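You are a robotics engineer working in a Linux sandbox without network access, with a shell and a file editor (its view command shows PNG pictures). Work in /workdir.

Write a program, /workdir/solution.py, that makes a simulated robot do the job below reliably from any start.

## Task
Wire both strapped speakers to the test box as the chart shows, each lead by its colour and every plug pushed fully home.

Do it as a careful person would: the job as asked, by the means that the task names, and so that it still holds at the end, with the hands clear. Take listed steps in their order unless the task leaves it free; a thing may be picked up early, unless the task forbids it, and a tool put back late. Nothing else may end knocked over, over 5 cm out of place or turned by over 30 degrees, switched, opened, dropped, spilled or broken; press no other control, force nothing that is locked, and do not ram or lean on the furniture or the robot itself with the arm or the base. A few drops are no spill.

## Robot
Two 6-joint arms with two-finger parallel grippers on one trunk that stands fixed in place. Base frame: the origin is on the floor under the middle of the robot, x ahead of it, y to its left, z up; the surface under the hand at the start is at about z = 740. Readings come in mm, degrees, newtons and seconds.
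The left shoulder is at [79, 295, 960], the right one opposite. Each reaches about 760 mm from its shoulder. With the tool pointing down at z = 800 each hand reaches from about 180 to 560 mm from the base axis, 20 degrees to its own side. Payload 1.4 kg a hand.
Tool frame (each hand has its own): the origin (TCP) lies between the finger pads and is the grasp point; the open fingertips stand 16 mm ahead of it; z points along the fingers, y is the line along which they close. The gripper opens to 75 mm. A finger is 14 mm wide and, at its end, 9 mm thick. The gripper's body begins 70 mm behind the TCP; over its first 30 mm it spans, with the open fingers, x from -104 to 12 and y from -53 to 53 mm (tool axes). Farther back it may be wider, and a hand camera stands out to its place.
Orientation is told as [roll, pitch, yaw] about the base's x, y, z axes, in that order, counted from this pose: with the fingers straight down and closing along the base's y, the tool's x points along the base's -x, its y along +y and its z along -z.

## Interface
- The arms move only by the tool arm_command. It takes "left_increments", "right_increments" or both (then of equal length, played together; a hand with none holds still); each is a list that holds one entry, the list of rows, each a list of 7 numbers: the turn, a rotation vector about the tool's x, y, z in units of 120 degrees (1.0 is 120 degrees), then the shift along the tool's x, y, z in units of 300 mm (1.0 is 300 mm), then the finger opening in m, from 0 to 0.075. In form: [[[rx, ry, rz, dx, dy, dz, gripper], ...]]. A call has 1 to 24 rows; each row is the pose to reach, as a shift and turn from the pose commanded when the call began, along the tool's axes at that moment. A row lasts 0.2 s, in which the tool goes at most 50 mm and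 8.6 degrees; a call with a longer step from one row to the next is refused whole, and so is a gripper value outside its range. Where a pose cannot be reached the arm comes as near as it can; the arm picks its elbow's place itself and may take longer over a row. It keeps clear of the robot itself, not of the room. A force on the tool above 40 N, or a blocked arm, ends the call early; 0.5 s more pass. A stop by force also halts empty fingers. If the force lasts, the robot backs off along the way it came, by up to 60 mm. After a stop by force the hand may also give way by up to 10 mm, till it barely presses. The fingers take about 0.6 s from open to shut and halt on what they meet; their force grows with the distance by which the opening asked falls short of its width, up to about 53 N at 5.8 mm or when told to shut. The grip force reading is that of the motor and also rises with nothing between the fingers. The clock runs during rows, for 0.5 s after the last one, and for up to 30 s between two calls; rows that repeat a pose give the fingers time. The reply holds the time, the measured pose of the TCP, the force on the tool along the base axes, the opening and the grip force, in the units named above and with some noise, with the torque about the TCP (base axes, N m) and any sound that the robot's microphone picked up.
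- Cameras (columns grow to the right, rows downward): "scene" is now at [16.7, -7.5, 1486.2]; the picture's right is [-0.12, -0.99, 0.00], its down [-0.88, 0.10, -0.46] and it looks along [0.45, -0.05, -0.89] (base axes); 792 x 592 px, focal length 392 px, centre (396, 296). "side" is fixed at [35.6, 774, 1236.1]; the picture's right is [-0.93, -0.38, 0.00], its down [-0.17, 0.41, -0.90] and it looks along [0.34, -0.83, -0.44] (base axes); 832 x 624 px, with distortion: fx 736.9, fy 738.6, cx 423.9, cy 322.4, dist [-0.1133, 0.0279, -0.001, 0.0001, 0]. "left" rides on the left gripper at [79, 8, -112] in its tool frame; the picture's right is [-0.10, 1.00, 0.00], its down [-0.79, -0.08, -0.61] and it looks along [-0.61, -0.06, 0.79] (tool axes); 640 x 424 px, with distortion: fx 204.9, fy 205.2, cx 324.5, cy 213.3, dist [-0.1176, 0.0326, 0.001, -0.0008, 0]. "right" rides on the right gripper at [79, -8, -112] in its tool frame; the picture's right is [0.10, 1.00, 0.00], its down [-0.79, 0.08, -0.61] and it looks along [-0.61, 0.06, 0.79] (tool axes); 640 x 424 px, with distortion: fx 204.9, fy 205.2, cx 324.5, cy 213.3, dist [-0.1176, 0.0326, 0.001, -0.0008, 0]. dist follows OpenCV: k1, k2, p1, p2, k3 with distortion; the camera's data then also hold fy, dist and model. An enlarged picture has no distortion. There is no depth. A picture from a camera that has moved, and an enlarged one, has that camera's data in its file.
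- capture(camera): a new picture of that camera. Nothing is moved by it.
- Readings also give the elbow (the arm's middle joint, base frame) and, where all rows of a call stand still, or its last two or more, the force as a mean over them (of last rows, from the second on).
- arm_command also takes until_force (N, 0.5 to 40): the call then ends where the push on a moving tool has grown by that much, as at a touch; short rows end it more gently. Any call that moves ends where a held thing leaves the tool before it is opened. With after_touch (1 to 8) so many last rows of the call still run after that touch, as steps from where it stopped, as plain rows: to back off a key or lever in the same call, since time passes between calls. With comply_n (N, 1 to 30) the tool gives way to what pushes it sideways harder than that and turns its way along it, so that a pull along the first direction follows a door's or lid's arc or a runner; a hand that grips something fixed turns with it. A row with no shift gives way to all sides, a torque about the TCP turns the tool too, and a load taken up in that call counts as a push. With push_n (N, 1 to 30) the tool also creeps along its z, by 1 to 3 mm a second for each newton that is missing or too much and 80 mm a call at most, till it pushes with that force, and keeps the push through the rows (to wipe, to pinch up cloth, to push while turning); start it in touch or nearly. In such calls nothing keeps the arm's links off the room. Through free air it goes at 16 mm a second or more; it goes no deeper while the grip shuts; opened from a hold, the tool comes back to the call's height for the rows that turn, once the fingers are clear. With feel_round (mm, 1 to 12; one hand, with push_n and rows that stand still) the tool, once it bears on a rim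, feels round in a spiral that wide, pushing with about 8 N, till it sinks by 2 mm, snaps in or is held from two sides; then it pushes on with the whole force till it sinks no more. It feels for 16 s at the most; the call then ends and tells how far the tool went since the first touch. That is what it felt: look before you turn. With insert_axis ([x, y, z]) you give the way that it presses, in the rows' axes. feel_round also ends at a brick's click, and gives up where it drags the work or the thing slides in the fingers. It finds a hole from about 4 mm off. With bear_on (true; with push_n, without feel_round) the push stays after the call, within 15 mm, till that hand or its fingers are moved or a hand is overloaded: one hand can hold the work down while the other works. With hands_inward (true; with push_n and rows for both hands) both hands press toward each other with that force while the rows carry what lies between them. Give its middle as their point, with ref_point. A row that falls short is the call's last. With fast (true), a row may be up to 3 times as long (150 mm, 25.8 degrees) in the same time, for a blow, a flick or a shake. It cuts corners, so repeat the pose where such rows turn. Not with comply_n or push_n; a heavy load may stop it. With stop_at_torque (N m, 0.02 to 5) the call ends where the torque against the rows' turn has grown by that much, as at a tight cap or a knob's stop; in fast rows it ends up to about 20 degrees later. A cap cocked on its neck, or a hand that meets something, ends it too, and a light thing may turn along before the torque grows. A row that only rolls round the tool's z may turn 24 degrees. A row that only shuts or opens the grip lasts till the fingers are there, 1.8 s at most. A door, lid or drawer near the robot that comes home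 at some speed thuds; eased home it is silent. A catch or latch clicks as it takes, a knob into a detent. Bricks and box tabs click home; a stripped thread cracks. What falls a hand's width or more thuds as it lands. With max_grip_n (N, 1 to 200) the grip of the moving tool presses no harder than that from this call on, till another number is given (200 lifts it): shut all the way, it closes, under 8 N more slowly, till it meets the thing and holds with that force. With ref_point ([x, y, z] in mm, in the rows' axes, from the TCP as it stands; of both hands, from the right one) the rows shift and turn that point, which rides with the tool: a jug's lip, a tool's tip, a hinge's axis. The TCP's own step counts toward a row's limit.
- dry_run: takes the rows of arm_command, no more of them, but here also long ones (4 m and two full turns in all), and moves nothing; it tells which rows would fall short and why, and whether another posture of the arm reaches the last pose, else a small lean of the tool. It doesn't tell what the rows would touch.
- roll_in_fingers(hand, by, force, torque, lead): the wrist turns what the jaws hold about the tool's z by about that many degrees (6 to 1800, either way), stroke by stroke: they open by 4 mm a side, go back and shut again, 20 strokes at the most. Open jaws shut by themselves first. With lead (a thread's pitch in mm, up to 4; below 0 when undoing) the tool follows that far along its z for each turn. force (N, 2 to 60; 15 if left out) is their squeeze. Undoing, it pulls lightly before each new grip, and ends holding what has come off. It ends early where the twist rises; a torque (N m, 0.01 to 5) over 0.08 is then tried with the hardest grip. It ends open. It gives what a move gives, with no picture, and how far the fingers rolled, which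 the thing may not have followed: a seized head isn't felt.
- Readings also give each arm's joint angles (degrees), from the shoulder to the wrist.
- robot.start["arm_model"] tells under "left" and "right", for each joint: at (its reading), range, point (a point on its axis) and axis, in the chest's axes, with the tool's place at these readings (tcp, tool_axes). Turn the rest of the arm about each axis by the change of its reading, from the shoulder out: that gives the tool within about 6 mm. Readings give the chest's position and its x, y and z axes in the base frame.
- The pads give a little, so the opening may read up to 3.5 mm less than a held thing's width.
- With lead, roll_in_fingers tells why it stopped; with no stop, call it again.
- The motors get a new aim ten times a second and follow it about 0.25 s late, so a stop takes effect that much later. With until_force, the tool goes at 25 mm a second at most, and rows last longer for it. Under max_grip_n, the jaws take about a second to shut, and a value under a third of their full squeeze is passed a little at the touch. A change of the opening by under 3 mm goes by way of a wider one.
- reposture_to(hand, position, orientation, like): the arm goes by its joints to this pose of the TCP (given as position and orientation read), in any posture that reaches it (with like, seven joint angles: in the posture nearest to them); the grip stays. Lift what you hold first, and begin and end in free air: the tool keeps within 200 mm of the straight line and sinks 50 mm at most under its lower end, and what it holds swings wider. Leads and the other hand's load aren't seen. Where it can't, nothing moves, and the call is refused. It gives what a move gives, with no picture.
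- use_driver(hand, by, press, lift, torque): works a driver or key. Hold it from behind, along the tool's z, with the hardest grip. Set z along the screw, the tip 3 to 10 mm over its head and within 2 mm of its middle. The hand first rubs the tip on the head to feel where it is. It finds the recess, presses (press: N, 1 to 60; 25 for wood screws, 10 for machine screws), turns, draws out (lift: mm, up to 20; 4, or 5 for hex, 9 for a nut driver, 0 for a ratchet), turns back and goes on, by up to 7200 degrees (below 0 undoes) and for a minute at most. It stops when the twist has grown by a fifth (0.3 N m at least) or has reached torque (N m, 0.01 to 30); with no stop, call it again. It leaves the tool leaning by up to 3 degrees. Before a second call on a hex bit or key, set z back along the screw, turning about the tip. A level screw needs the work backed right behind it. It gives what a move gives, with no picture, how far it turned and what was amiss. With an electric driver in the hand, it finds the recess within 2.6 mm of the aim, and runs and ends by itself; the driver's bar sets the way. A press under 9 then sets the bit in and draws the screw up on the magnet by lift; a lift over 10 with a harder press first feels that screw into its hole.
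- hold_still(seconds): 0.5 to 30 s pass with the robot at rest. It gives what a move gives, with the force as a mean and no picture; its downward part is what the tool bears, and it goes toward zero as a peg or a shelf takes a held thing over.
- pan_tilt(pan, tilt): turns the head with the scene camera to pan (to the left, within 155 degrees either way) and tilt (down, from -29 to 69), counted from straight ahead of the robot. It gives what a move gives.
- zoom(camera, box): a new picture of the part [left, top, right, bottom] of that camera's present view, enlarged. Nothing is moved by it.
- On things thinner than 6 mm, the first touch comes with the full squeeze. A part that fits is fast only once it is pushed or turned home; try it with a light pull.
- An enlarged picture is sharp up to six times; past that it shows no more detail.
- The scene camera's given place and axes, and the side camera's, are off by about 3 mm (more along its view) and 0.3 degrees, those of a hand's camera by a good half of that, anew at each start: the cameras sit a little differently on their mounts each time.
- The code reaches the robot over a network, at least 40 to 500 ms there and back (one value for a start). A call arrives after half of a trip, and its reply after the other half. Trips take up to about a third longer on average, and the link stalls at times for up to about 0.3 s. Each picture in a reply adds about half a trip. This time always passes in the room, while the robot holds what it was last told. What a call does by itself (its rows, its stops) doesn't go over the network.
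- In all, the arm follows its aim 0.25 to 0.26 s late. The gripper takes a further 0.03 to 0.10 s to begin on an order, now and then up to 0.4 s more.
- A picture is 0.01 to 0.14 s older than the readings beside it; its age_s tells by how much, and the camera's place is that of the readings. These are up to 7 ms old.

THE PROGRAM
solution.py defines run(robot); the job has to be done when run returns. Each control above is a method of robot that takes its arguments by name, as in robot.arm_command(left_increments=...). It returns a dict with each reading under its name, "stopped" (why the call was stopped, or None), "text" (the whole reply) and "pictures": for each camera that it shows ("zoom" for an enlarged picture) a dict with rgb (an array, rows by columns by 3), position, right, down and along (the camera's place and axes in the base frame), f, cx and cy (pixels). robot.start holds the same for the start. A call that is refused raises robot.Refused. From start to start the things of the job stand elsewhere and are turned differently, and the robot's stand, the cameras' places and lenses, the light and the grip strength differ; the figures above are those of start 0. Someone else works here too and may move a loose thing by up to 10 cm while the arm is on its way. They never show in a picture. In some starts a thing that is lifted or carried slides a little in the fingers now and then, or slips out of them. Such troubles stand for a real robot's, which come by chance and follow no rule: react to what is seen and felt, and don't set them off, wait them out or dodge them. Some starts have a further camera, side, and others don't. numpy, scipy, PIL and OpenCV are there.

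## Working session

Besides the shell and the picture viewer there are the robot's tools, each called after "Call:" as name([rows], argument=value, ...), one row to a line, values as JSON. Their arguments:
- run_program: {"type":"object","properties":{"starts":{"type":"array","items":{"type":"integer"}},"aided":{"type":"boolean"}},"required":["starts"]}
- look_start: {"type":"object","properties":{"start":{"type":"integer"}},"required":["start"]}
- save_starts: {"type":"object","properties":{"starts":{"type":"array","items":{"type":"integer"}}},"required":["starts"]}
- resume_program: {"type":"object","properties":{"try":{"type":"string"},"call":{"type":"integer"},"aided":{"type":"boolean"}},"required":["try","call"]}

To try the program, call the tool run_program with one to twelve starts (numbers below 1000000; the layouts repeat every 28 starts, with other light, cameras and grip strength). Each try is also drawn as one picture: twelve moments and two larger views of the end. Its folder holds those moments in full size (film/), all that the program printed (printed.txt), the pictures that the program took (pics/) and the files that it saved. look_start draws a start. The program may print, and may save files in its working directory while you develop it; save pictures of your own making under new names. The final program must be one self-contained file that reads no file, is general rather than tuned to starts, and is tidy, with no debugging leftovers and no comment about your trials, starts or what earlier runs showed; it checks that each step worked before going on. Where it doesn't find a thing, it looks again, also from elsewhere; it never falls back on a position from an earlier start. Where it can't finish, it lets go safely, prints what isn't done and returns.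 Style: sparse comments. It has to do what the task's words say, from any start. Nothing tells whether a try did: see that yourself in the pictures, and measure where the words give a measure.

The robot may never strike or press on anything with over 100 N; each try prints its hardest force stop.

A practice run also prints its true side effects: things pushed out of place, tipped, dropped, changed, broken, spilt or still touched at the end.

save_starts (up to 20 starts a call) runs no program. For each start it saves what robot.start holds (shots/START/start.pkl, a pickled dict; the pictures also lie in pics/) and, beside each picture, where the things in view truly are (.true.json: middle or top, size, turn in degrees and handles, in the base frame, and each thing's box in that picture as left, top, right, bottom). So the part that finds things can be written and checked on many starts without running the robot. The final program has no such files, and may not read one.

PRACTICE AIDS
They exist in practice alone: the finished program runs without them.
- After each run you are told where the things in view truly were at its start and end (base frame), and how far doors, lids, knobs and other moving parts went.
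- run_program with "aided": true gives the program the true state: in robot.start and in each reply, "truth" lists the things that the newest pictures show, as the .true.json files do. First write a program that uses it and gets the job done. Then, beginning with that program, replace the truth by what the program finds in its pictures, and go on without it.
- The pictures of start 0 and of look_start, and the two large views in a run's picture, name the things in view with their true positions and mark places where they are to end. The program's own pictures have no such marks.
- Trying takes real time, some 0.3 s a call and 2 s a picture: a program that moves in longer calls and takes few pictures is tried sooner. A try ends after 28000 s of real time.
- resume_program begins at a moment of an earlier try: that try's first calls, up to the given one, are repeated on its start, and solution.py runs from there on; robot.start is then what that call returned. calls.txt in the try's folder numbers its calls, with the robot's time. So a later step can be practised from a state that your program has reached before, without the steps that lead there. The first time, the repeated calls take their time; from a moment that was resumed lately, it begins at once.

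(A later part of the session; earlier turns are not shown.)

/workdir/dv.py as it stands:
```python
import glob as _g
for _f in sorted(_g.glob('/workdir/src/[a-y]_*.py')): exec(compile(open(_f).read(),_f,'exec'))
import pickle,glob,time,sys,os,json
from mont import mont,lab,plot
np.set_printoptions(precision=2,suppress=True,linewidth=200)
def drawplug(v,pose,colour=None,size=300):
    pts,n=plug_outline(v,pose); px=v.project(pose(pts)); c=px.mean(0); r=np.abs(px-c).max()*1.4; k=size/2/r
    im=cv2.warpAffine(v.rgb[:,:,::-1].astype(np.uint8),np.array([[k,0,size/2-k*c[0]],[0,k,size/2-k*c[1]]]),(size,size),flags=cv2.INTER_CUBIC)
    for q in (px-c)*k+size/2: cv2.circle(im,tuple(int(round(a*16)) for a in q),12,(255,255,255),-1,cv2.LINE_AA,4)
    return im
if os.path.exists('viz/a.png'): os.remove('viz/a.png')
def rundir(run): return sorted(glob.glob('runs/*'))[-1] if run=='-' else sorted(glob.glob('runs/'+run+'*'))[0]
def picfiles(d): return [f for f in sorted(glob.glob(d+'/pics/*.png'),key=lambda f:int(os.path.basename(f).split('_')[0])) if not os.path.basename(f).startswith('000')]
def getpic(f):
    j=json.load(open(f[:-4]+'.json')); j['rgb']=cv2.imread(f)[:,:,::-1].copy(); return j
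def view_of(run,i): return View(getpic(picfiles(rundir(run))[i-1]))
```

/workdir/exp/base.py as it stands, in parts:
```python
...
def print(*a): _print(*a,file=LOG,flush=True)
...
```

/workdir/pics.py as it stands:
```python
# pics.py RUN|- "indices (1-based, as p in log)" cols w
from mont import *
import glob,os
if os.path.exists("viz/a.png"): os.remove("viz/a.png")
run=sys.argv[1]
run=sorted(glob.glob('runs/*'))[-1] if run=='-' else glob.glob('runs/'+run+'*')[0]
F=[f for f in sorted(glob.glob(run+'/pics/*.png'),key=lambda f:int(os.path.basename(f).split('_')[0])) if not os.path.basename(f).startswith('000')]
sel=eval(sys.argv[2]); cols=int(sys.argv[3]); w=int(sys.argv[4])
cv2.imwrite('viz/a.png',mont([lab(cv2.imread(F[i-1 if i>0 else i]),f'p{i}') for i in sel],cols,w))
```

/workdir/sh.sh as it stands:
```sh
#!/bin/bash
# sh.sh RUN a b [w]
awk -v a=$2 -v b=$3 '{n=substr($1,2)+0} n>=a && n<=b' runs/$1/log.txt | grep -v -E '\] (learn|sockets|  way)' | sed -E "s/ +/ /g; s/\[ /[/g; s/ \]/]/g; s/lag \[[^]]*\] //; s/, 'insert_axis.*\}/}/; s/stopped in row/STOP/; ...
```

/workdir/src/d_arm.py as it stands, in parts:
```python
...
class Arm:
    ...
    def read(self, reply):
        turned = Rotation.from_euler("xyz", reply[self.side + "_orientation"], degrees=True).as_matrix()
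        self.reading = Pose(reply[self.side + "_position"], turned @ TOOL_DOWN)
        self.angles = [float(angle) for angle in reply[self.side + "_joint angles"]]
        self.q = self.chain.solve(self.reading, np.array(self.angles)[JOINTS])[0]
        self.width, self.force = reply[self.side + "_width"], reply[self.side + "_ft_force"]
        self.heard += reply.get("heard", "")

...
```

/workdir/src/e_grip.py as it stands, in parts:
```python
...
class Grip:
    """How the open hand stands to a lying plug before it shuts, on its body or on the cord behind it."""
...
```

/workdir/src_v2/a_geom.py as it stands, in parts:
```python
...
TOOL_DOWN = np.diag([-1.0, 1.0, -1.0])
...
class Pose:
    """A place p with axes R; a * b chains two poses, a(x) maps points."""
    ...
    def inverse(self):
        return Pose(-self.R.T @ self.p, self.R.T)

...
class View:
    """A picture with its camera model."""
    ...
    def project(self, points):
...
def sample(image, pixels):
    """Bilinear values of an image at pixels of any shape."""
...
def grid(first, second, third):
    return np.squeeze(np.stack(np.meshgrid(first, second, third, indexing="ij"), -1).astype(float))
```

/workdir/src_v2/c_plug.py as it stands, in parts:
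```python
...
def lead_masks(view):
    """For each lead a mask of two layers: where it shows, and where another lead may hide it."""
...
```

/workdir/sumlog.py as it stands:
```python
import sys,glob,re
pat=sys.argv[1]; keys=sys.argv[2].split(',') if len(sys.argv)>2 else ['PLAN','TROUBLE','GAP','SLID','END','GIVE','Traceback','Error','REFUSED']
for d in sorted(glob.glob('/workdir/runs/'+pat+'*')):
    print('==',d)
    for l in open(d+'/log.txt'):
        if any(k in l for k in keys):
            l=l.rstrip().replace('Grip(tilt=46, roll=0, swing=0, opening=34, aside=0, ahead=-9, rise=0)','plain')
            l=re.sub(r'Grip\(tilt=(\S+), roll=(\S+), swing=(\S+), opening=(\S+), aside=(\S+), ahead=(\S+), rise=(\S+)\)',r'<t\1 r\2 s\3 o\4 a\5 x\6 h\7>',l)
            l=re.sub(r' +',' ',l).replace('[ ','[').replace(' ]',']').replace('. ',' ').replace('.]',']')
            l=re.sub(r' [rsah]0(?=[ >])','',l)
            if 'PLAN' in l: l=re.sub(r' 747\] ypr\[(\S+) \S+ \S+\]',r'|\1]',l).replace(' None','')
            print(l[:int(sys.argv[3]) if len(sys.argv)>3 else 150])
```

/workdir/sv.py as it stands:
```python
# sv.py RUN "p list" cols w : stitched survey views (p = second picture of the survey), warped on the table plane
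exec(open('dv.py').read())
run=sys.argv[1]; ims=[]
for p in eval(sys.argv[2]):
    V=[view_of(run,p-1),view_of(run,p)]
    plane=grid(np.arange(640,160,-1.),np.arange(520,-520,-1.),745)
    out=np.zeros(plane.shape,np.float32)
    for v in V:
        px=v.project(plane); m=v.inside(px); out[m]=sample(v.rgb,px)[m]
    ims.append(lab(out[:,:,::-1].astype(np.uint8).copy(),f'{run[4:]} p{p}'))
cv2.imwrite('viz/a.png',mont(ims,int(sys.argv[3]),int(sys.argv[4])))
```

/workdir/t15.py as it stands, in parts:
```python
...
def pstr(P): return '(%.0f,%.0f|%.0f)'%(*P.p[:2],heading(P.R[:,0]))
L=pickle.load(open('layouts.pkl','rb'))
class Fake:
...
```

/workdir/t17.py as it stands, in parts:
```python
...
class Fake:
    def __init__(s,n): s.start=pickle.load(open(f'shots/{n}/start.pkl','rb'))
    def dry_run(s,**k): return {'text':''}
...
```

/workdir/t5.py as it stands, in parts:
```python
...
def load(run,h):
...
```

```bash
cd /workdir && cat > t20.py <<'EOF'
exec(open('dv.py').read())
import re
def note(*a): pass
class Fake:
    def __init__(s,st): s.start=st
res=[]
for d in sorted(glob.glob('runs/019_*')):
    st=pickle.load(open(d+'/rec.pkl','rb'))[0]
    mounts={}
    for side in ('left','right'):
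        R=Rotation.from_euler('xyz',st[side+'_orientation'],degrees=True).as_matrix()@TOOL_DOWN
        pic=dict(st['pictures'][side]); pic['rgb']=np.zeros((4,4,3))
        mounts[side]=Pose(st[side+'_position'],R).inverse()*View(pic).pose
    files=picfiles(d); first=False
    for l in open(d+'/log.txt'):
        m=re.search(r'\] PLAN (\w+) .* (left|right) Grip',l)
        if m: colour,side=m.groups(); first=True
        m=re.match(r'\[\d+ p(\d+)\] held \[(.*?)\]',l)
        if m and first:
            first=False
            v=View(getpic(files[int(m.group(1))-1])); off=np.array(m.group(2).split(),float)
            plug=v.pose*mounts[side].inverse()*Grip().held*Pose(off*[1,0,1])
            across=np.arange(-6,6.1)
            sh=sample(lead_masks(v)[colour][...,1],v.project(plug(grid(-8,across,across)))).mean()
            res.append((round(float(sh),2),d[-7:],m.group(1),colour))
print(len(res),sorted(res)[::-1][:14])
EOF
python t20.py
```

```text
77 [(0.43, 'start35', '115', 'red'), (0.43, 'start32', '100', 'green'), (0.22, 'start32', '85', 'green'), (0.11, 'start47', '157', 'blue'), (0.0, 'start54', '87', 'red'), (0.0, 'start54', '77', 'red'), (0.0, 'start54', '62', 'blue'), (0.0, 'start54', '46', 'blue'), (0.0, 'start54', '36', 'yellow'), (0.0, 'start54', '25', 'yellow'), (0.0, 'start54', '135', 'green'), (0.0, 'start54', '113', 'green'), (0.0, 'start51', '98', 'green'), (0.0, 'start51', '84', 'yellow')]
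```

Call:
run_program(starts=[57,60,2])

```text
start 57: the program ran to its end; ended at 1620 s after 1397 calls; force stops 2, the hardest at 40 N; side effects: none; picture: runs/020_start57/film.png
truly, at the start (base frame, mm): green audio lead middle [337.0, -103.0, 744.0]; green audio plug middle [222.0, 20.0, 747.0], turned 117.0 degrees; green audio plug middle [259.0, 44.0, 747.0], turned 165.0 degrees; blue audio lead middle [260.0, 239.0, 743.0]; blue audio plug middle [344.0, 87.0, 747.0], turned 128.0 degrees; blue audio plug middle [379.0, 113.0, 747.0], turned -35.0 degrees; red power lead middle [297.0, 270.0, 743.0]; red power plug middle [242.0, 99.0, 747.0], turned -101.0 degrees; red power plug middle [289.0, 109.0, 747.0], turned -93.0 degrees; yellow power lead middle [281.0, -196.0, 743.0]; yellow power plug middle [278.0, -25.0, 747.0], turned 89.0 degrees; yellow power plug middle [321.0, -29.0, 747.0], turned 132.0 degrees; wiring chart middle [701.0, 75.0, 873.0], turned -93.0 degrees
truly, at the end (base frame, mm): green audio lead middle [205.0, -122.0, 666.0]; green audio plug middle [143.0, -133.0, 410.0], turned -75.0 degrees; green audio plug middle [367.0, -77.0, 752.0], turned -73.0 degrees; blue audio lead middle [296.0, -29.0, 760.0]; blue audio plug middle [438.0, -205.0, 788.0], turned 143.0 degrees; blue audio plug middle [438.0, 165.0, 788.0], turned 176.0 degrees; red power lead middle [273.0, 85.0, 749.0]; red power plug middle [158.0, -46.0, 750.0], turned -63.0 degrees; red power plug middle [436.0, 15.0, 788.0], turned 128.0 degrees; yellow power lead middle [299.0, -142.0, 761.0]; yellow power plug middle [436.0, -265.0, 788.0], turned 13.0 degrees; yellow power plug middle [433.0, -75.0, 788.0], turned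 -98.0 degrees
Trying again: the right arm was stopped: out of reach
Trying again: the left arm's joints don't go that far
Trying again: the left arm's joints don't go that far
Trying again: the fingers shut to 1.0 mm, not on the green cord
Trying again: the red plug isn't where it was
Trying again: the fingers shut to 3.2 mm, not on the green plug
Trying again: the fingers shut to 2.0 mm, not on the yellow plug
Trying again: the left arm was stopped: out of reach
Trying again: the fingers shut to 5.0 mm, not on the green plug
Trying again: the left arm was stopped: out of reach
Trying again: the fingers shut to 1.2 mm, not on the red plug
Trying again: the fingers shut to 2.0 mm, not on the green plug
Trying again: the green plug isn't where it was
Trying again: the fingers shut to 17.8 mm, not on the green plug
Trying again: the fingers shut to 18.0 mm, not on the green plug
Trying again: the fingers shut to 18.2 mm, not on the green plug
Trying again: the fingers shut to 17.4 mm, not on the green plug
Trying again: the left arm was stopped: out of reach
Trying again: the left arm was stopped: out of reach
Trying again: the fingers shut to 17.9 mm, not on the green plug
Trying again: another lead hung on the green plug
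Trying again: the green cord isn't where it was
Trying again: the green cord isn't where it was
Trying again: the green cord isn't where it was
Trying again: the fingers shut to 17.8 mm, not on the green plug
Trying again: another lead hung on the green plug
Trying again: the fingers shut to 6.8 mm, not on the green plug
Trying again: the fingers shut to 18.1 mm, not on the green plug
Trying again: the fingers shut to 18.1 mm, not on the green plug
Trying again: another lead hung on the green plug
Trying again: another lead hung on the green plug
Not done: green in teal AUX, red in teal DC IN, green in HIGH

start 60: the program ran to its end; ended at 719 s after 655 calls; force stops 0; side effects: none; picture: runs/020_start60/film.png
truly, at the start (base frame, mm): green audio lead middle [480.0, -307.0, 743.0]; green audio plug middle [437.0, -139.0, 747.0], turned 93.0 degrees; green audio plug middle [481.0, -134.0, 747.0], turned -21.0 degrees; blue audio lead middle [510.0, 309.0, 743.0]; blue audio plug middle [476.0, 141.0, 747.0], turned 102.0 degrees; blue audio plug middle [511.0, 133.0, 747.0], turned 85.0 degrees; red power lead middle [431.0, 216.0, 744.0]; red power plug middle [321.0, 81.0, 747.0], turned 61.0 degrees; red power plug middle [360.0, 63.0, 747.0], turned 148.0 degrees; yellow power lead middle [405.0, -139.0, 744.0]; yellow power plug middle [445.0, 26.0, 747.0], turned 65.0 degrees; yellow power plug middle [485.0, 9.0, 747.0], turned 83.0 degrees
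truly, at the end (base frame, mm): green audio lead middle [486.0, 130.0, 775.0]; green audio plug middle [537.0, 74.0, 788.0], turned -88.0 degrees; green audio plug middle [538.0, 343.0, 788.0], turned -32.0 degrees; blue audio lead middle [400.0, -12.0, 757.0]; blue audio plug middle [538.0, 165.0, 788.0], turned -90.0 degrees; blue audio plug middle [538.0, -205.0, 788.0], turned 45.0 degrees; red power lead middle [451.0, 196.0, 767.0]; red power plug middle [536.0, 287.0, 788.0], turned -15.0 degrees; red power plug middle [535.0, 15.0, 788.0], turned -26.0 degrees; yellow power lead middle [413.0, -123.0, 764.0]; yellow power plug middle [536.0, -265.0, 788.0], turned -72.0 degrees; yellow power plug middle [536.0, -74.0, 788.0], turned -81.0 degrees
All eight plugs are home.

start 2: the program ran to its end; ended at 1002 s after 888 calls; force stops 0; side effects: none; picture: runs/020_start2/film.png
truly, at the start (base frame, mm): green audio lead middle [297.0, -203.0, 743.0]; green audio plug middle [259.0, -33.0, 747.0], turned -50.0 degrees; green audio plug middle [302.0, -29.0, 747.0], turned -50.0 degrees; blue audio lead middle [431.0, 296.0, 743.0]; blue audio plug middle [415.0, 123.0, 747.0], turned -55.0 degrees; blue audio plug middle [459.0, 124.0, 747.0], turned -58.0 degrees; red power lead middle [331.0, 198.0, 743.0]; red power plug middle [319.0, 51.0, 747.0], turned 0.0 degrees; red power plug middle [358.0, 29.0, 747.0], turned 73.0 degrees; yellow power lead middle [404.0, -206.0, 743.0]; yellow power plug middle [374.0, -51.0, 747.0], turned 155.0 degrees; yellow power plug middle [414.0, -32.0, 747.0], turned 113.0 degrees
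truly, at the end (base frame, mm): green audio lead middle [332.0, 154.0, 758.0]; green audio plug middle [488.0, 293.0, 788.0], turned 135.0 degrees; green audio plug middle [488.0, 25.0, 788.0], turned 41.0 degrees; blue audio lead middle [460.0, 5.0, 783.0]; blue audio plug middle [485.0, 115.0, 788.0], turned -126.0 degrees; blue audio plug middle [488.0, -255.0, 788.0], turned -121.0 degrees; red power lead middle [365.0, 115.0, 758.0]; red power plug middle [486.0, 237.0, 788.0], turned -175.0 degrees; red power plug middle [486.0, -35.0, 788.0], turned -32.0 degrees; yellow power lead middle [340.0, -222.0, 757.0]; yellow power plug middle [486.0, -315.0, 788.0], turned 66.0 degrees; yellow power plug middle [485.0, -125.0, 787.0], turned 3.0 degrees
Trying again: the left arm finds no way
Trying again: the blue plug doesn't enter black AUX
Laying the plug down where it is: there is no free spot
Not done: blue in LOW
```

```bash
cd /workdir && python sumlog.py 020_start2 PLAN,TROUBLE,SURVEY,GUESS,GIVE,END,GAP,refused 170 | cut -c1-200
```

```text
== /workdir/runs/020_start2
[53 p14] SURVEY seated [] home [] r(309,50|-120) r(348,29|-120) y(404,-32|116) y(364,-51|116) g(293,-32|96) g(250,-36|96) b(405,125|-88) b(449,127|-89)
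[57 p14] PLAN yellow [403.7 -32.2|115.8] right <t23 o34 x-2> [405.4 20|90]
[81 p20] SURVEY seated [] home [] r(309,50|-120) r(348,29|-120) y(364,-51|117) y(401,14|95) g(293,-32|96) g(250,-36|96) b(405,125|-88) b(448,127|-88)
[82 p20] PLAN yellow [400.7 14.3|95.3] right plain 7
[128 p33] SURVEY seated [7] home [7] r(310,50|-120) r(348,29|-120) y(364,-51|116) g(293,-32|96) g(250,-36|96) b(405,125|-88) b(449,127|-88)
[129 p33] PLAN yellow [363.7 -50.8|115.9] right plain 9
[146 p39] path refused
[174 p46] SURVEY seated [7, 9] home [7, 9] r(309,50|-120) r(348,29|-120) g(293,-32|95) g(250,-36|96) b(405,125|-88) b(448,127|-88)
[178 p46] PLAN blue [448.4 127.1|-88.4] left <t46 s20 o34 x-2> [405.4 -80|-15]
[208 p54] SURVEY seated [7, 9] home [7, 9] r(348,29|-120) r(310,50|-120) g(293,-32|96) g(250,-36|96) b(402,115|-46) b(412,-82|-59)
[209 p54] PLAN blue [401.8 115.5|-45.8] left plain 2
[252 p66] SURVEY seated [2, 7, 9] home [2, 7, 9] r(348,29|-120) r(310,50|-120) g(293,-32|96) g(250,-36|97) b(434,-51|-117)
[258 p66] PLAN blue [434.4 -51.1|-117.1] left <t0 r9 o34 x-2> [270.4 100|75]
[274 p71] path refused
[275 p71] path refused
[275 p71] path refused
[276 p71] path refused
[277 p71] path refused
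[278 p71] path refused
[278 p71] TROUBLE the left arm finds no way
[294 p73] SURVEY seated [2, 7, 9] home [2, 7, 9] r(348,29|-120) r(310,50|-120) g(293,-32|96) g(250,-36|96) b(366,-48|-112)
[298 p73] PLAN blue [366.1 -48.2|-111.5] left <t23 o34 x-2> [405.4 -80|0]
[311 p77] path refused
[323 p79] SURVEY seated [2, 7, 9] home [2, 7, 9] r(348,29|-120) r(310,50|-120) g(293,-32|96) g(250,-36|96) b(407,-74|-25)
[324 p79] PLAN red [347.9 28.9|-119.9] left plain 5
[340 p84] path refused
[368 p91] SURVEY seated [2, 5, 7, 9] home [2, 5, 7, 9] r(310,49|-122) g(293,-32|96) g(250,-36|97) b(407,-74|-26)
[369 p91] PLAN green [293.4 -31.7|96.2] right plain 4
[409 p102] SURVEY seated [2, 4, 5, 7, 9] home [2, 4, 5, 7, 9] r(310,48|-122) g(247,-22|49) b(407,-74|-26)
[413 p102] PLAN blue [407.4 -74|-25.7] left <t46 s20 o25 x-2> [375.4 -200|-60]
[437 p108] SURVEY seated [2, 4, 5, 7, 9] home [2, 4, 5, 7, 9] r(309,46|-120) g(247,-21|47) b(368,-177|-57)
[438 p108] PLAN red [309.5 46|-120.2] left plain 1
[479 p119] SURVEY seated [1, 2, 4, 5, 7, 9] home [1, 2, 4, 5, 7, 9] g(247,-21|47) b(368,-177|-57)
[495 p119] PLAN green [246.5 -20.5|47.1] right <t0 o34 x-2> [330.4 0|45]
[519 p125] SURVEY seated [1, 2, 4, 5, 7, 9] home [1, 2, 4, 5, 7, 9] g(330,-2|36) b(368,-177|-56)
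[526 p125] PLAN green [329.7 -2.1|36.2] right plain [390.4 80|45]
[555 p133] SURVEY seated [1, 2, 4, 5, 7, 9] home [1, 2, 4, 5, 7, 9] g(392,81|46) b(366,-173|-51)
[557 p133] PLAN green [392.5 81.4|46.3] left plain 0
[572 p138] path refused
[601 p145] SURVEY seated [0, 1, 2, 4, 5, 7, 9] home [0, 1, 2, 4, 5, 7, 9] b(365,-171|-51)
[605 p145] PLAN blue [365.2 -171.3|-51] left <t46 o34 x-2> [390.4 -220|-60]
[629 p151] SURVEY seated [0, 1, 2, 4, 5, 7, 9] home [0, 1, 2, 4, 5, 7, 9] b(375,-191|-38)
[631 p151] PLAN blue [375.2 -191.3|-37.9] right plain 8
[724 p170] TROUBLE the blue plug doesn't enter black AUX
[725 p170] TROUBLE recovering there is no free spot
[732 p172] SURVEY seated [0, 1, 2, 4, 5, 7, 9] home [0, 1, 2, 4, 5, 7, 9] b(417,-249|-16)
[733 p172] PLAN blue [416.8 -248.6|-15.7] right plain 8
[789 p187] SURVEY seated [0, 1, 2, 4, 5, 7, 8, 9] home [0, 1, 2, 4, 5, 7, 8, 9]
[790 p188] GAP 0 [0.1 0.1 -0] ypr[0 -0.2 0.5] 1.0
[791 p189] GAP 1 [-0.2 -0.2 -0] ypr[0.2 -0.1 3.9] 0.98
[792 p190] GAP 2 [-3.7 -0.1 0.1] ypr[-0.2 -1.2 -0.8] 0.82
[793 p191] GAP 4 [0.2 0.1 -0] ypr[0 -0.9 0.5] 0.93
[794 p192] GAP 5 [0.2 0.3 -0] ypr[-0.7 -1.8 -0.2] 1.0
[795 p193] GAP 7 [-1.5 0.1 -0] ypr[0 -1.6 -3.5] 0.96
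[796 p194] GAP 8 [-0.1 0.1 -0] ypr[-0.1 -0.3 -1.8] 0.96
[797 p195] GAP 9 [-0.3 0 -0] ypr[-1.2 -2.5 -1.4] 0.96
[799 p197] SURVEY seated [0, 1, 2, 4, 5, 7, 8, 9] home [0, 1, 4, 5, 7, 8, 9]
[800 p198] GAP 2 [-3.7 -0.1 0.1] ypr[-0.2 -1.1 -0.8] 0.82
[825 p203] SURVEY seated [0, 1, 2, 4, 5, 7, 8, 9] home [0, 1, 4, 5, 7, 8, 9]
[826 p204] GAP 2 [-3.6 0.1 0.1] ypr[-0.1 -1.4 3.7] 0.88
[851 p209] SURVEY seated [0, 1, 2, 4, 5, 7, 8, 9] home [0, 1, 4, 5, 7, 8, 9]
[852 p210] GAP 2 [-3.3 0.2 0] ypr[-0 -1.3 4.8] 0.78
[880 p217] SURVEY seated [0, 1, 2, 4, 5, 7, 8, 9] home [0, 1, 4, 5, 7, 8, 9]
[881 p218] GAP 2 [-3.2 0.1 0] ypr[0.1 -1.2 4.8] 0.82
[882 p219] GAP 0 [0.1 0.1 -0] ypr[0 -0.3 0.5] 1.0
[883 p220] GAP 1 [-0.1 -0.2 -0] ypr[0.2 0.2 4] 0.98
[884 p221] GAP 4 [0.1 0.1 -0] ypr[0 -0.9 0.5] 0.93
[885 p222] GAP 5 [0.2 0.3 -0] ypr[-0.7 -1.8 -0.1] 0.99
[886 p223] GAP 7 [-1.5 0.1 -0] ypr[-0 -1.6 -3.5] 0.96
[887 p224] GAP 8 [-0 0.1 -0] ypr[-0 -0.1 -1.8] 0.98
[888 p225] GAP 9 [-0.3 0 -0] ypr[-1.2 -2.5 -1.4] 0.96
[888 p225] END real 1450 cpu 189 sim None
```

View /workdir/runs/020_start57/film.png

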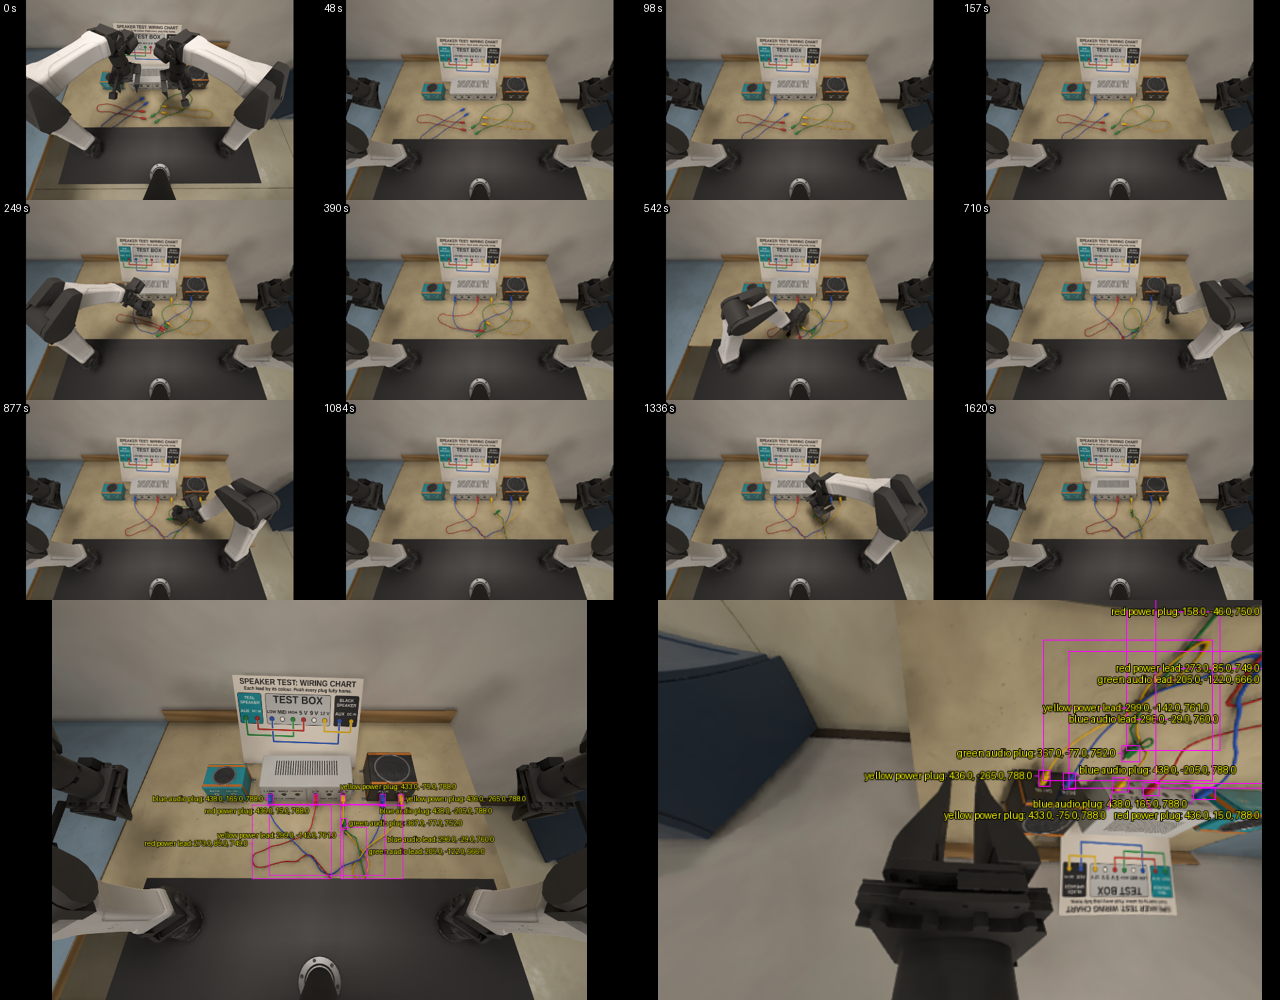

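```bash
cd /workdir && ./sh.sh runs/020_start2 800 824 210; python sv.py 020_start2 "[66,91,151,187]" 2 800
```

```text
awk: fatal: cannot open file `runs/runs/020_start2/log.txt' for reading: No such file or directory
```

View /workdir/viz/a.png

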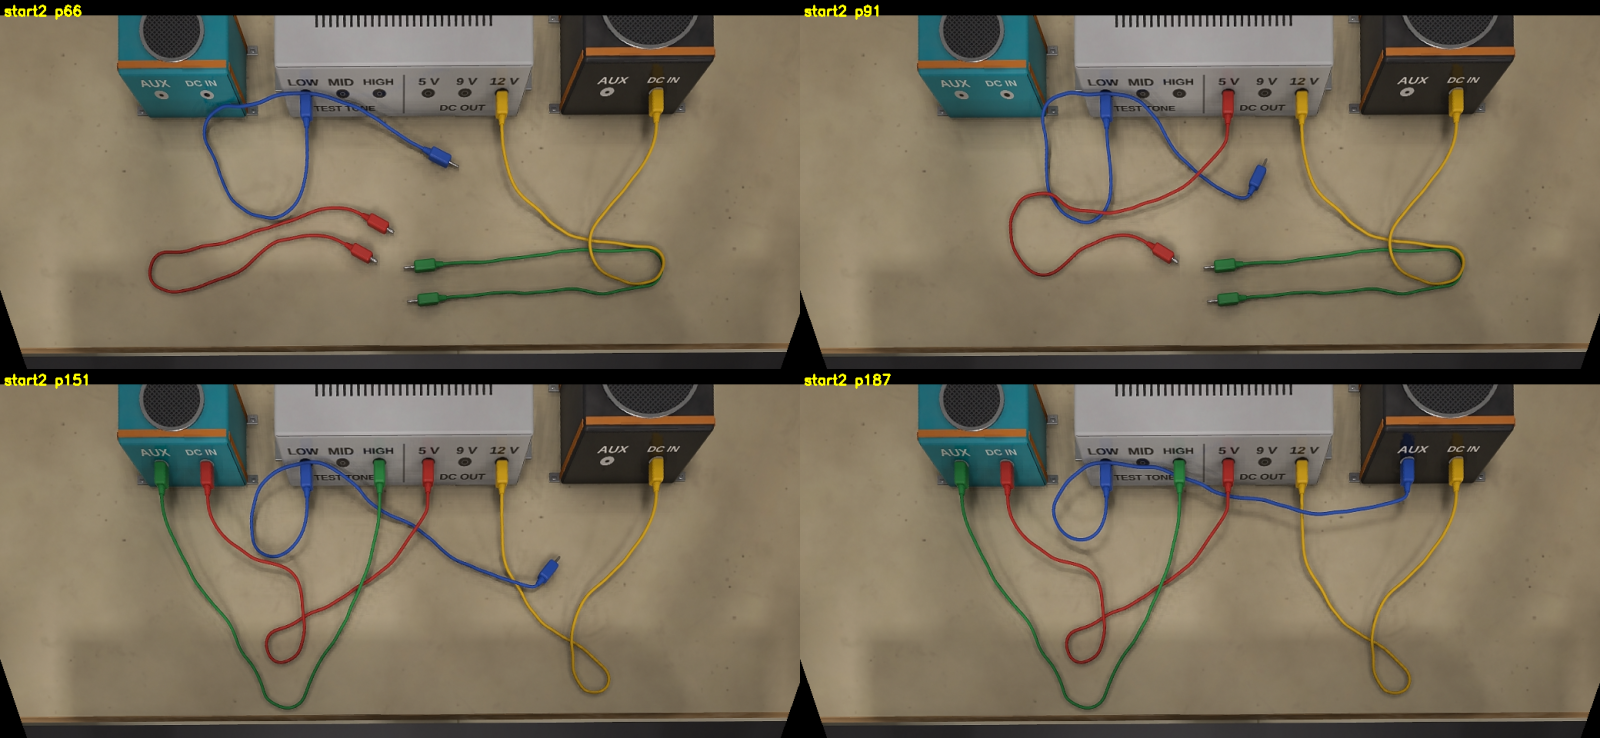

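```bash
cd /workdir && ./sh.sh 020_start2 222 250 200 | grep -v "learn\|sockets"; python sv.py 020_start2 "[14,46,54]" 3 600; cp viz/a.png viz/b.png; python pics.py 020_start2 "[55,58,59,60,61,62,63,64]" 4 400
```

```text
[222 p59] snare 0.0
[224 p59] mv l [403.1 115.4 837.4] ypr[0.4 45.6 -0.1] F [-3.7, 3.9, 0.5] w 12.8 
[225 p59] mv l [402.3 115.2 797.4] ypr[0.2 45.8 0.1] F [-0.3, 1.2, 3.5] w 12.8 
[227 p60] mv l [409.7 116.6 788.5] ypr[0.5 46.2 0.1] F [-5.0, 3.4, 3.8] w 12.8 
[229 p62] disc (array([-0. , 0.53, 1.04]), np.float64(8.045824592205234))
[230 p62] mv l [422.4 116. 796.9] ypr[0.1 45.7 0.4] F [-2.1, -0.5, -5.0] w 12.8 
[231 p62] mv l [430.3 116.2 797.8] ypr[0.4 45.7 -0.1] F [-6.2, 2.9, 1.1] w 12.8 
[233 p64] held [0.3 0.2 -0.8] ypr[-0.5 0.7 0.3] 0.63
[234 p64] mv l [436.5 115.2 799.8] ypr[1.1 45.6 -0.5] F [-3.2, 0.8, 1.3] w 12.8 
[235 p64] mv l [440.7 116. 800.4] ypr[1.1 45.1 -0.2] F [-3.8, 2.3, 1.1] w 12.8 
[236 p64] mv l [443.7 114.7 800.1] ypr[1.3 45.3 -0.7] F [-5.0, 1.4, 2.3] w 12.8 
[236 p64] tip [-0.07 -0.89 0.18]
[237 p64] mv l [446.1 115. 799.9] ypr[1.5 45. -0.8] F [-3.9, 1.3, 1.7] w 12.8 
[237 p64] tip [2.28 -0.56 -0.26]
[238 p64] mv l [447.2 115.3 799.6] ypr[0.9 45.2 -0.4] F [-5.1, 2.2, 2.0] w 12.8 
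[238 p64] tip [3.42 -0.42 -0.44]
[239 p64] mv l [449.9 115.6 801.3] ypr[1.3 45.7 -0.5] F [-7.2, 3.3, 0.1] w 12.8 
[239 p64] push 2.5 [6.19 0.07 1.64] 
[240 p64] mv l [450.9 115.6 801.4] ypr[1.2 45.8 -0.3] F [-8.4, 3.0, -0.3] w 12.8 
[240 p64] push 5 [7.22 0.12 1.81] 
[241 p64] mv l [451.7 116.5 802.5] ypr[1.1 45.5 -0.3] F [-11.5, 2.7, -1.5] w 12.8 
[241 p64] push 7.5 [7.98 1.06 2.67] 
[242 p64] mv l [461.1 117. 801.8] ypr[0.7 44.4 0.4] F [-14.5, 2.6, 1.8] w 12.8 {'push_n': 8} 
[242 p64] push 8 [17.18 1.58 1.12] 
[243 p64] mv l [463.2 117.8 802.8] ypr[0.2 43.6 1.1] F [-19.6, 3.1, 4.1] w 12.8 {'push_n': 11} 
[243 p64] push 11 [19.05 2.47 1.5] 
[244 p64] mv l [464.9 118.3 803.5] ypr[-0.2 43. 1.5] F [-26.9, 4.6, 5.5] w 12.8 {'push_n': 14} 
[244 p64] push 14 [20.69 3.01 1.69] 
[245 p64] mv l [467.1 118.8 804.1] ypr[-0.2 42.8 1.8] F [-23.5, 1.8, 6.4] w 12.8 {'push_n': 16} heard: snap
[245 p64] push 16 [22.79 3.61 2.15] snap
[246 p64] mv l [462.1 114.8 802.] ypr[-0.4 41.9 1.4] F [6.0, -4.5, -1.6] w 12.8 relax 
[247 p64] mv l [461.9 114.9 801.7] ypr[-0.3 42.1 1.3] F [2.1, -1.7, -1.5] w 26.4 
[248 p64] mv l [422.9 114.2 871.1] ypr[-0.3 42.3 1.5] F [5.1, -3.1, -2.3] w 26.4 
[250 p64] mv l [268.8 448.4 997.4] ypr[-0.1 11.6 -0.2] F [-2.6, -6.0, -3.9] w 26.4 
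```

View /workdir/viz/a.png

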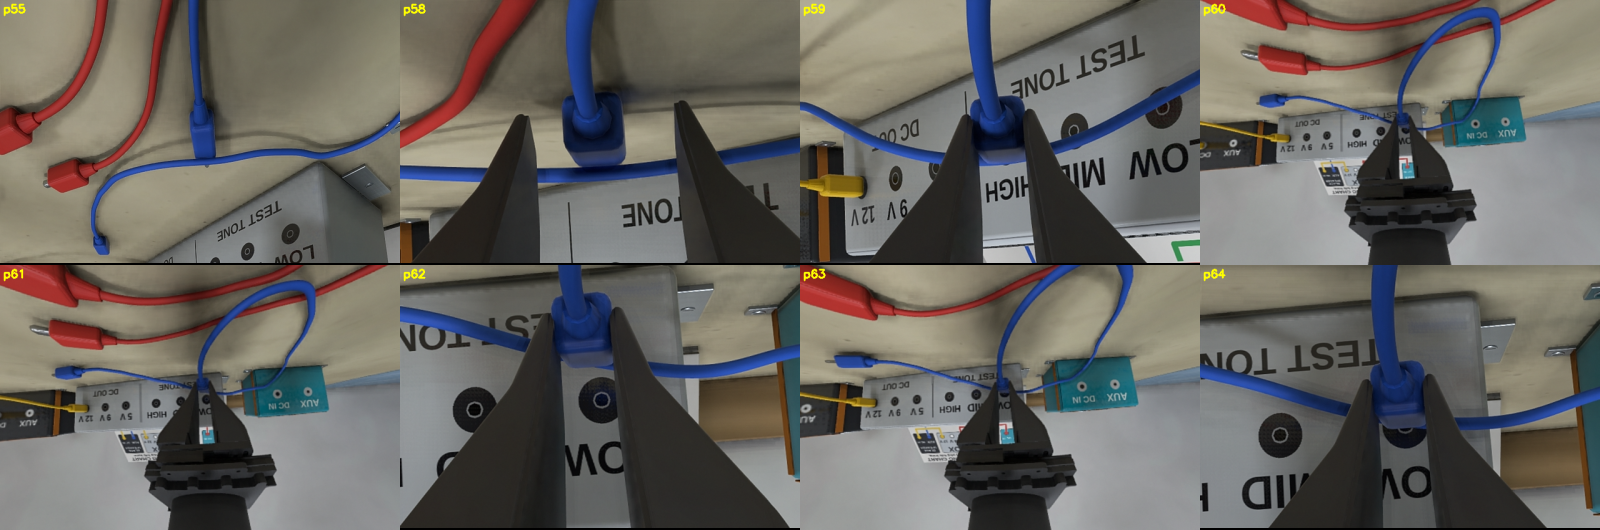

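View /workdir/viz/b.png

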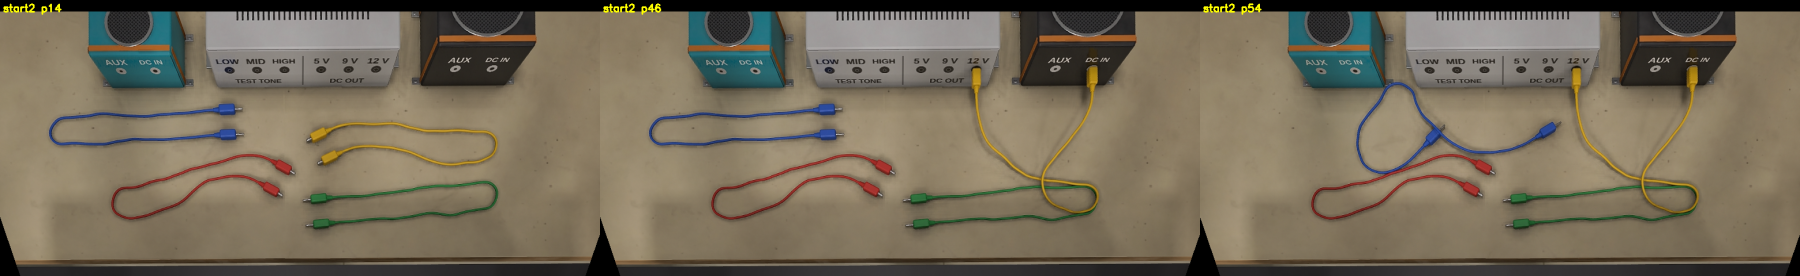

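```bash
cd /workdir && python sumlog.py 020_start57 PLAN,TROUBLE,SURVEY,GUESS,GIVE,END 150 | cut -c1-190 | head -48
```

```text
== /workdir/runs/020_start57
[53 p14] SURVEY seated [] home [] r(240,98|-102) r(286,107|-93) y(318,-31|83) y(274,-26|84) g(258,41|123) g(221,17|123) b(376,114|-59) b(340,87|-54)
[54 p14] PLAN blue [375.8 113.7|-58.6] left plain 2
[95 p25] SURVEY seated [2] home [2] r(240,98|-102) r(286,107|-93) y(318,-31|83) y(274,-26|84) g(258,41|123) g(221,17|123) b(340,87|-54)
[96 p25] PLAN yellow [318.1 -30.6|82.9] right plain 7
[144 p38] SURVEY seated [2, 7] home [2, 7] r(240,98|-102) r(286,107|-93) y(274,-25|84) g(221,17|122) g(258,41|123) b(340,87|-54)
[148 p38] PLAN blue [340.2 87.2|-53.8] left plain [362.5 40|-15]
[173 p45] SURVEY seated [2, 7] home [2, 7] r(238,99|-90) r(269,96|-74) y(274,-25|84) g(258,41|123) g(221,17|122) b(373,29|-42)
[175 p45] PLAN blue [373.1 29.2|-41.9] right plain 8
[219 p58] SURVEY seated [2, 7, 8] home [2, 7, 8] r(251,-18|-122) r(241,-13|-113) y(282,-50|47) g(208,10|112) g(261,-40|-167)
[223 p58] PLAN red [250.8 -18.4|-121.6] left <t46 o13 x-76 h0.0> [317.5 20|-90]
[251 p62] SURVEY seated [2, 7, 8] home [2, 7, 8] r(238,-8|-97) r(305,18|-111) y(281,-51|48) g(258,-32|-178) g(208,10|113)
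[255 p62] PLAN red [305.2 17.5|-111] left <t23 o34 x-2> [362.5 20|-60]
[278 p68] SURVEY seated [2, 7, 8] home [2, 7, 8] r(236,-7|-98) r(364,18|-65) y(281,-51|48) g(258,-32|-178) g(208,10|113)
[279 p68] PLAN red [364.1 18.2|-64.6] left plain 5
[322 p79] SURVEY seated [2, 5, 7, 8] home [2, 5, 7, 8] r(234,-8|-96) y(281,-51|48) g(257,-32|-176) g(208,10|113)
[326 p79] PLAN yellow [281.1 -51|48.2] right <t23 o13 x-34 h0.0> [302.5 -100|75]
[334 p81] TROUBLE the right arm was stopped: out of reach
[340 p83] SURVEY seated [2, 5, 7, 8] home [2, 5, 7, 8] r(234,-8|-96) y(281,-51|48) g(257,-32|-176) g(208,10|113)
[344 p83] PLAN green [257.3 -32.3|-176.4] left <t0 o13 x-76 h0.0> [302.5 -120|-30]
[373 p87] SURVEY seated [2, 5, 7, 8] home [2, 5, 7, 8] r(198,-26|-105) y(247,-24|50) g(228,-75|150)
[382 p87] PLAN red [197.9 -26.4|-105.1] left <t46 o20 x-184 h0.0> [317.5 -60|-75]
[410 p91] SURVEY seated [2, 5, 7, 8] home [2, 5, 7, 8] r(199,-1|-160) y(248,-25|48) g(227,-77|142) g(255,-92|-31)
[421 p91] PLAN red [199 -1|-160] left <t46 r-9 o25 x-2> [257.5 -200|-90]
[427 p93] TROUBLE the left arm's joints don't go that far
[433 p95] SURVEY seated [2, 5, 7, 8] home [2, 5, 7, 8] r(199,-1|-160) y(248,-25|48) g(227,-77|142) g(243,-86|-20)
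[444 p95] PLAN red [199 -1|-160] left <t46 r-9 o34 x-2> [257.5 -200|-90]
[448 p96] TROUBLE the left arm's joints don't go that far
[453 p98] SURVEY seated [2, 5, 7, 8] home [2, 5, 7, 8] r(199,-1|-160) y(248,-25|48) g(227,-77|142) g(255,-92|-31)
[457 p98] PLAN green [226.9 -77.3|141.7] left <t46 o20 x-286 h0.0> [332.5 -260|-75]
[472 p100] TROUBLE the fingers shut to 1.0 mm, not on the green cord
[478 p102] SURVEY seated [2, 5, 7, 8] home [2, 5, 7, 8] r(199,-2|-160) y(248,-25|47) g(227,-77|142) g(255,-93|-32)
[487 p102] PLAN red [199 -2|-160] left <t46 s20 o34 x-9> [257.5 -200|-90]
[491 p103] TROUBLE the red plug isn't where it was
[496 p105] SURVEY seated [2, 5, 7, 8] home [2, 5, 7, 8] r(199,-2|-160) y(248,-25|48) g(227,-77|142) g(255,-93|-32)
[504 p105] PLAN green [254.8 -92.7|-32.3] left <t0 o25 x-2> [302.5 -80|-75]
[515 p108] TROUBLE the fingers shut to 3.2 mm, not on the green plug
[521 p110] SURVEY seated [2, 5, 7, 8] home [2, 5, 7, 8] r(199,-2|-162) y(249,-24|51) g(220,-79|116)
[530 p110] PLAN yellow [249.1 -24.5|50.9] right <t0 o34 x-2 h5> [302.5 -80|90]
[540 p113] TROUBLE the fingers shut to 2.0 mm, not on the yellow plug
[546 p115] SURVEY seated [2, 5, 7, 8] home [2, 5, 7, 8] y(261,1|59) g(230,-81|119)
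[553 p115] PLAN yellow [261.4 1|59.2] right <t23 o25 x-2> [287.5 200|75]
[577 p121] SURVEY seated [2, 5, 7, 8] home [2, 5, 7, 8] y(291,201|74) g(234,-86|114) g(239,-99|-100)
[578 p121] PLAN yellow [290.9 200.5|74.3] right plain 9
[623 p134] SURVEY seated [2, 5, 7, 8, 9] home [2, 5, 7, 8, 9] g(229,-85|112) g(235,-102|-80)
[627 p134] PLAN green [235 -102|-80] left <t46 o34 x7> [287.5 -80|-60]
[631 p135] TROUBLE the left arm was stopped: out of reach
[637 p137] SURVEY seated [2, 5, 7, 8, 9] home [2, 5, 7, 8, 9] g(235,-102|-80) g(229,-85|112)
```

```bash
cd /workdir && python sv.py 020_start57 "[14,25,38,45,58,62,79,87,91]" 3 600
```

```text
(no output)
```

View /workdir/viz/a.png

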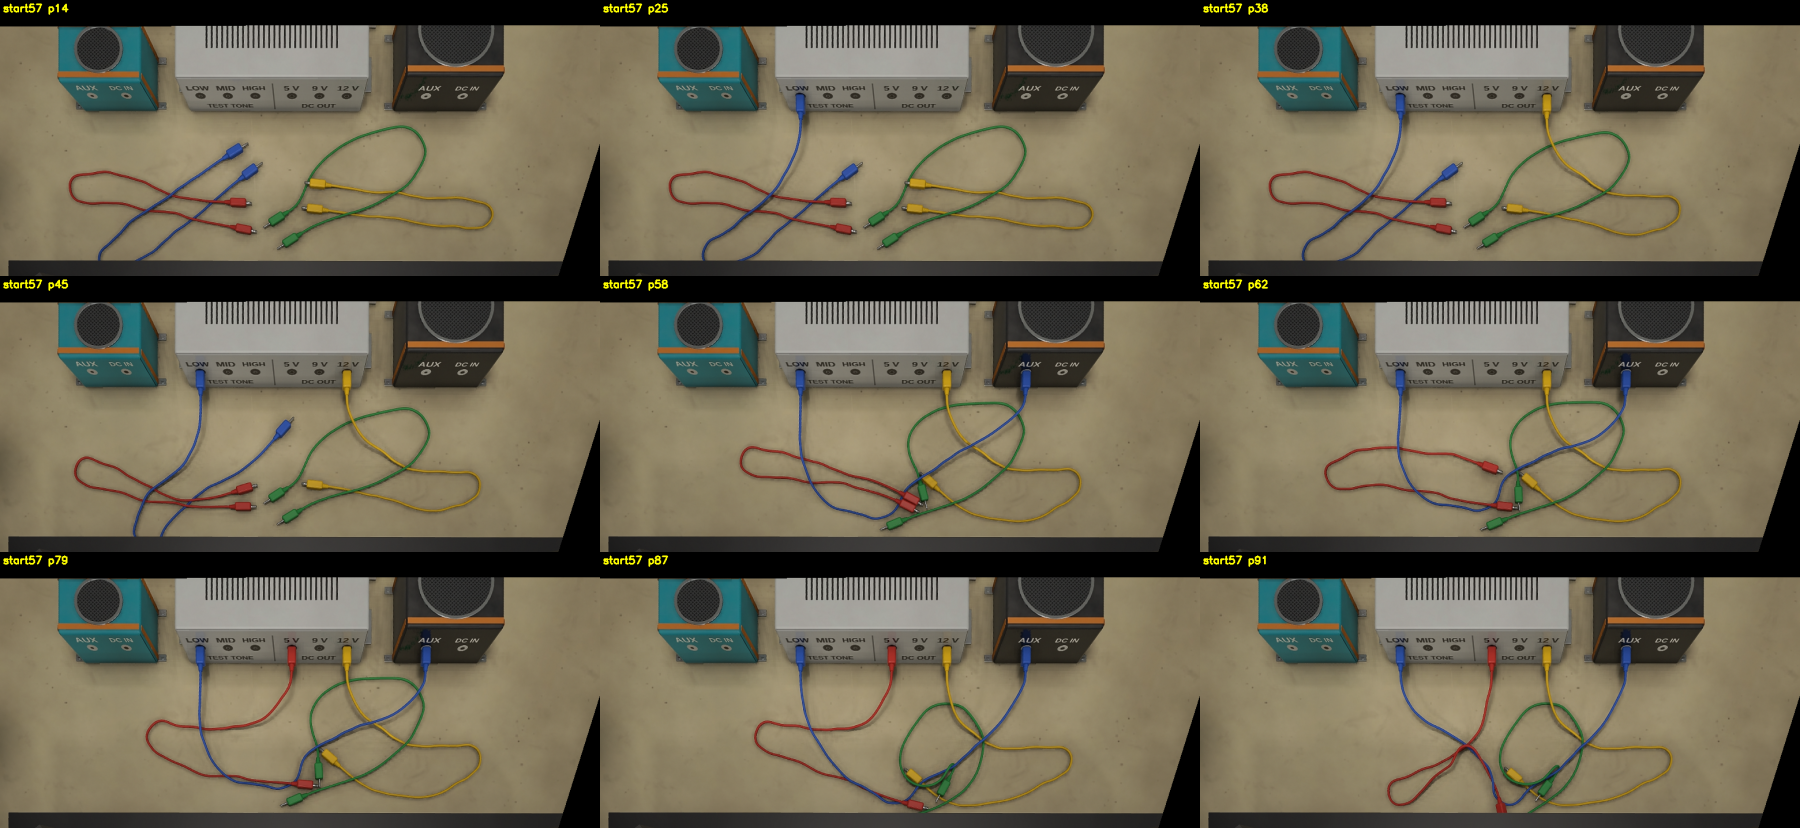

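```bash
cd /workdir && cat sv.py; cat > t21.py <<'EOF'
exec(open('dv.py').read())
L=pickle.load(open('layouts.pkl','rb'))
C={'red':(0,0,255),'green':(0,200,0),'blue':(255,80,0),'yellow':(0,220,255)}
ims=[]
for n in range(28):
    st=pickle.load(open(f'shots/{n}/start.pkl','rb')); v=View(st['pictures']['scene'])
    P=grid(np.arange(600,130,-2.2),np.arange(480,-480,-2.2),743)
    im=sample(v.rgb,v.project(P))[:,:,::-1].astype(np.uint8).copy()
    for c,p,h in L[n]:
        a=np.array([(480-p[1])/2.2,(600-p[0])/2.2]); d=np.array([-np.sin(np.radians(h)),-np.cos(np.radians(h))])*7
        cv2.arrowedLine(im,tuple((a-d).astype(int)),tuple((a+d).astype(int)),C[c],2,tipLength=.4)
    cv2.putText(im,str(n),(3,16),0,.6,(255,255,255),2); ims.append(im)
cv2.imwrite('viz/a.png',np.vstack([np.hstack(ims[i:i+4]) for i in range(0,28,4)]))
EOF
python t21.py
```

```text
# sv.py RUN "p list" cols w : stitched survey views (p = second picture of the survey), warped on the table plane
exec(open('dv.py').read())
run=sys.argv[1]; ims=[]
for p in eval(sys.argv[2]):
    V=[view_of(run,p-1),view_of(run,p)]
    plane=grid(np.arange(640,160,-1.),np.arange(520,-520,-1.),745)
    out=np.zeros(plane.shape,np.float32)
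    for v in V:
        px=v.project(plane); m=v.inside(px); out[m]=sample(v.rgb,px)[m]
    ims.append(lab(out[:,:,::-1].astype(np.uint8).copy(),f'{run[4:]} p{p}'))
cv2.imwrite('viz/a.png',mont(ims,int(sys.argv[3]),int(sys.argv[4])))AttributeError: 'NoneType' object has no attribute 'radians'

The above exception was the direct cause of the following exception:

Traceback (most recent call last):
  File "/workdir/t21.py", line 10, in <module>
    a=np.array([(480-p[1])/2.2,(600-p[0])/2.2]); d=np.array([-np.sin(np.radians(h)),-np.cos(np.radians(h))])*7
                                                                     ~~~~~~~~~~^^^
TypeError: loop of ufunc does not support argument 0 of type NoneType which has no callable radians method
```

View /workdir/viz/a.png

```text
The path /workdir/viz/a.png does not exist. Please provide a valid path.
```

```bash
cd /workdir && sed -i 's/    for c,p,h in L\[n\]:/    for c,p,h in L[n]:\n        if h is None: cv2.circle(im,(int((480-p[1])\/2.2),int((600-p[0])\/2.2)),4,C[c],-1); continue/' t21.py && python t21.py
```

```text
(no output)
```

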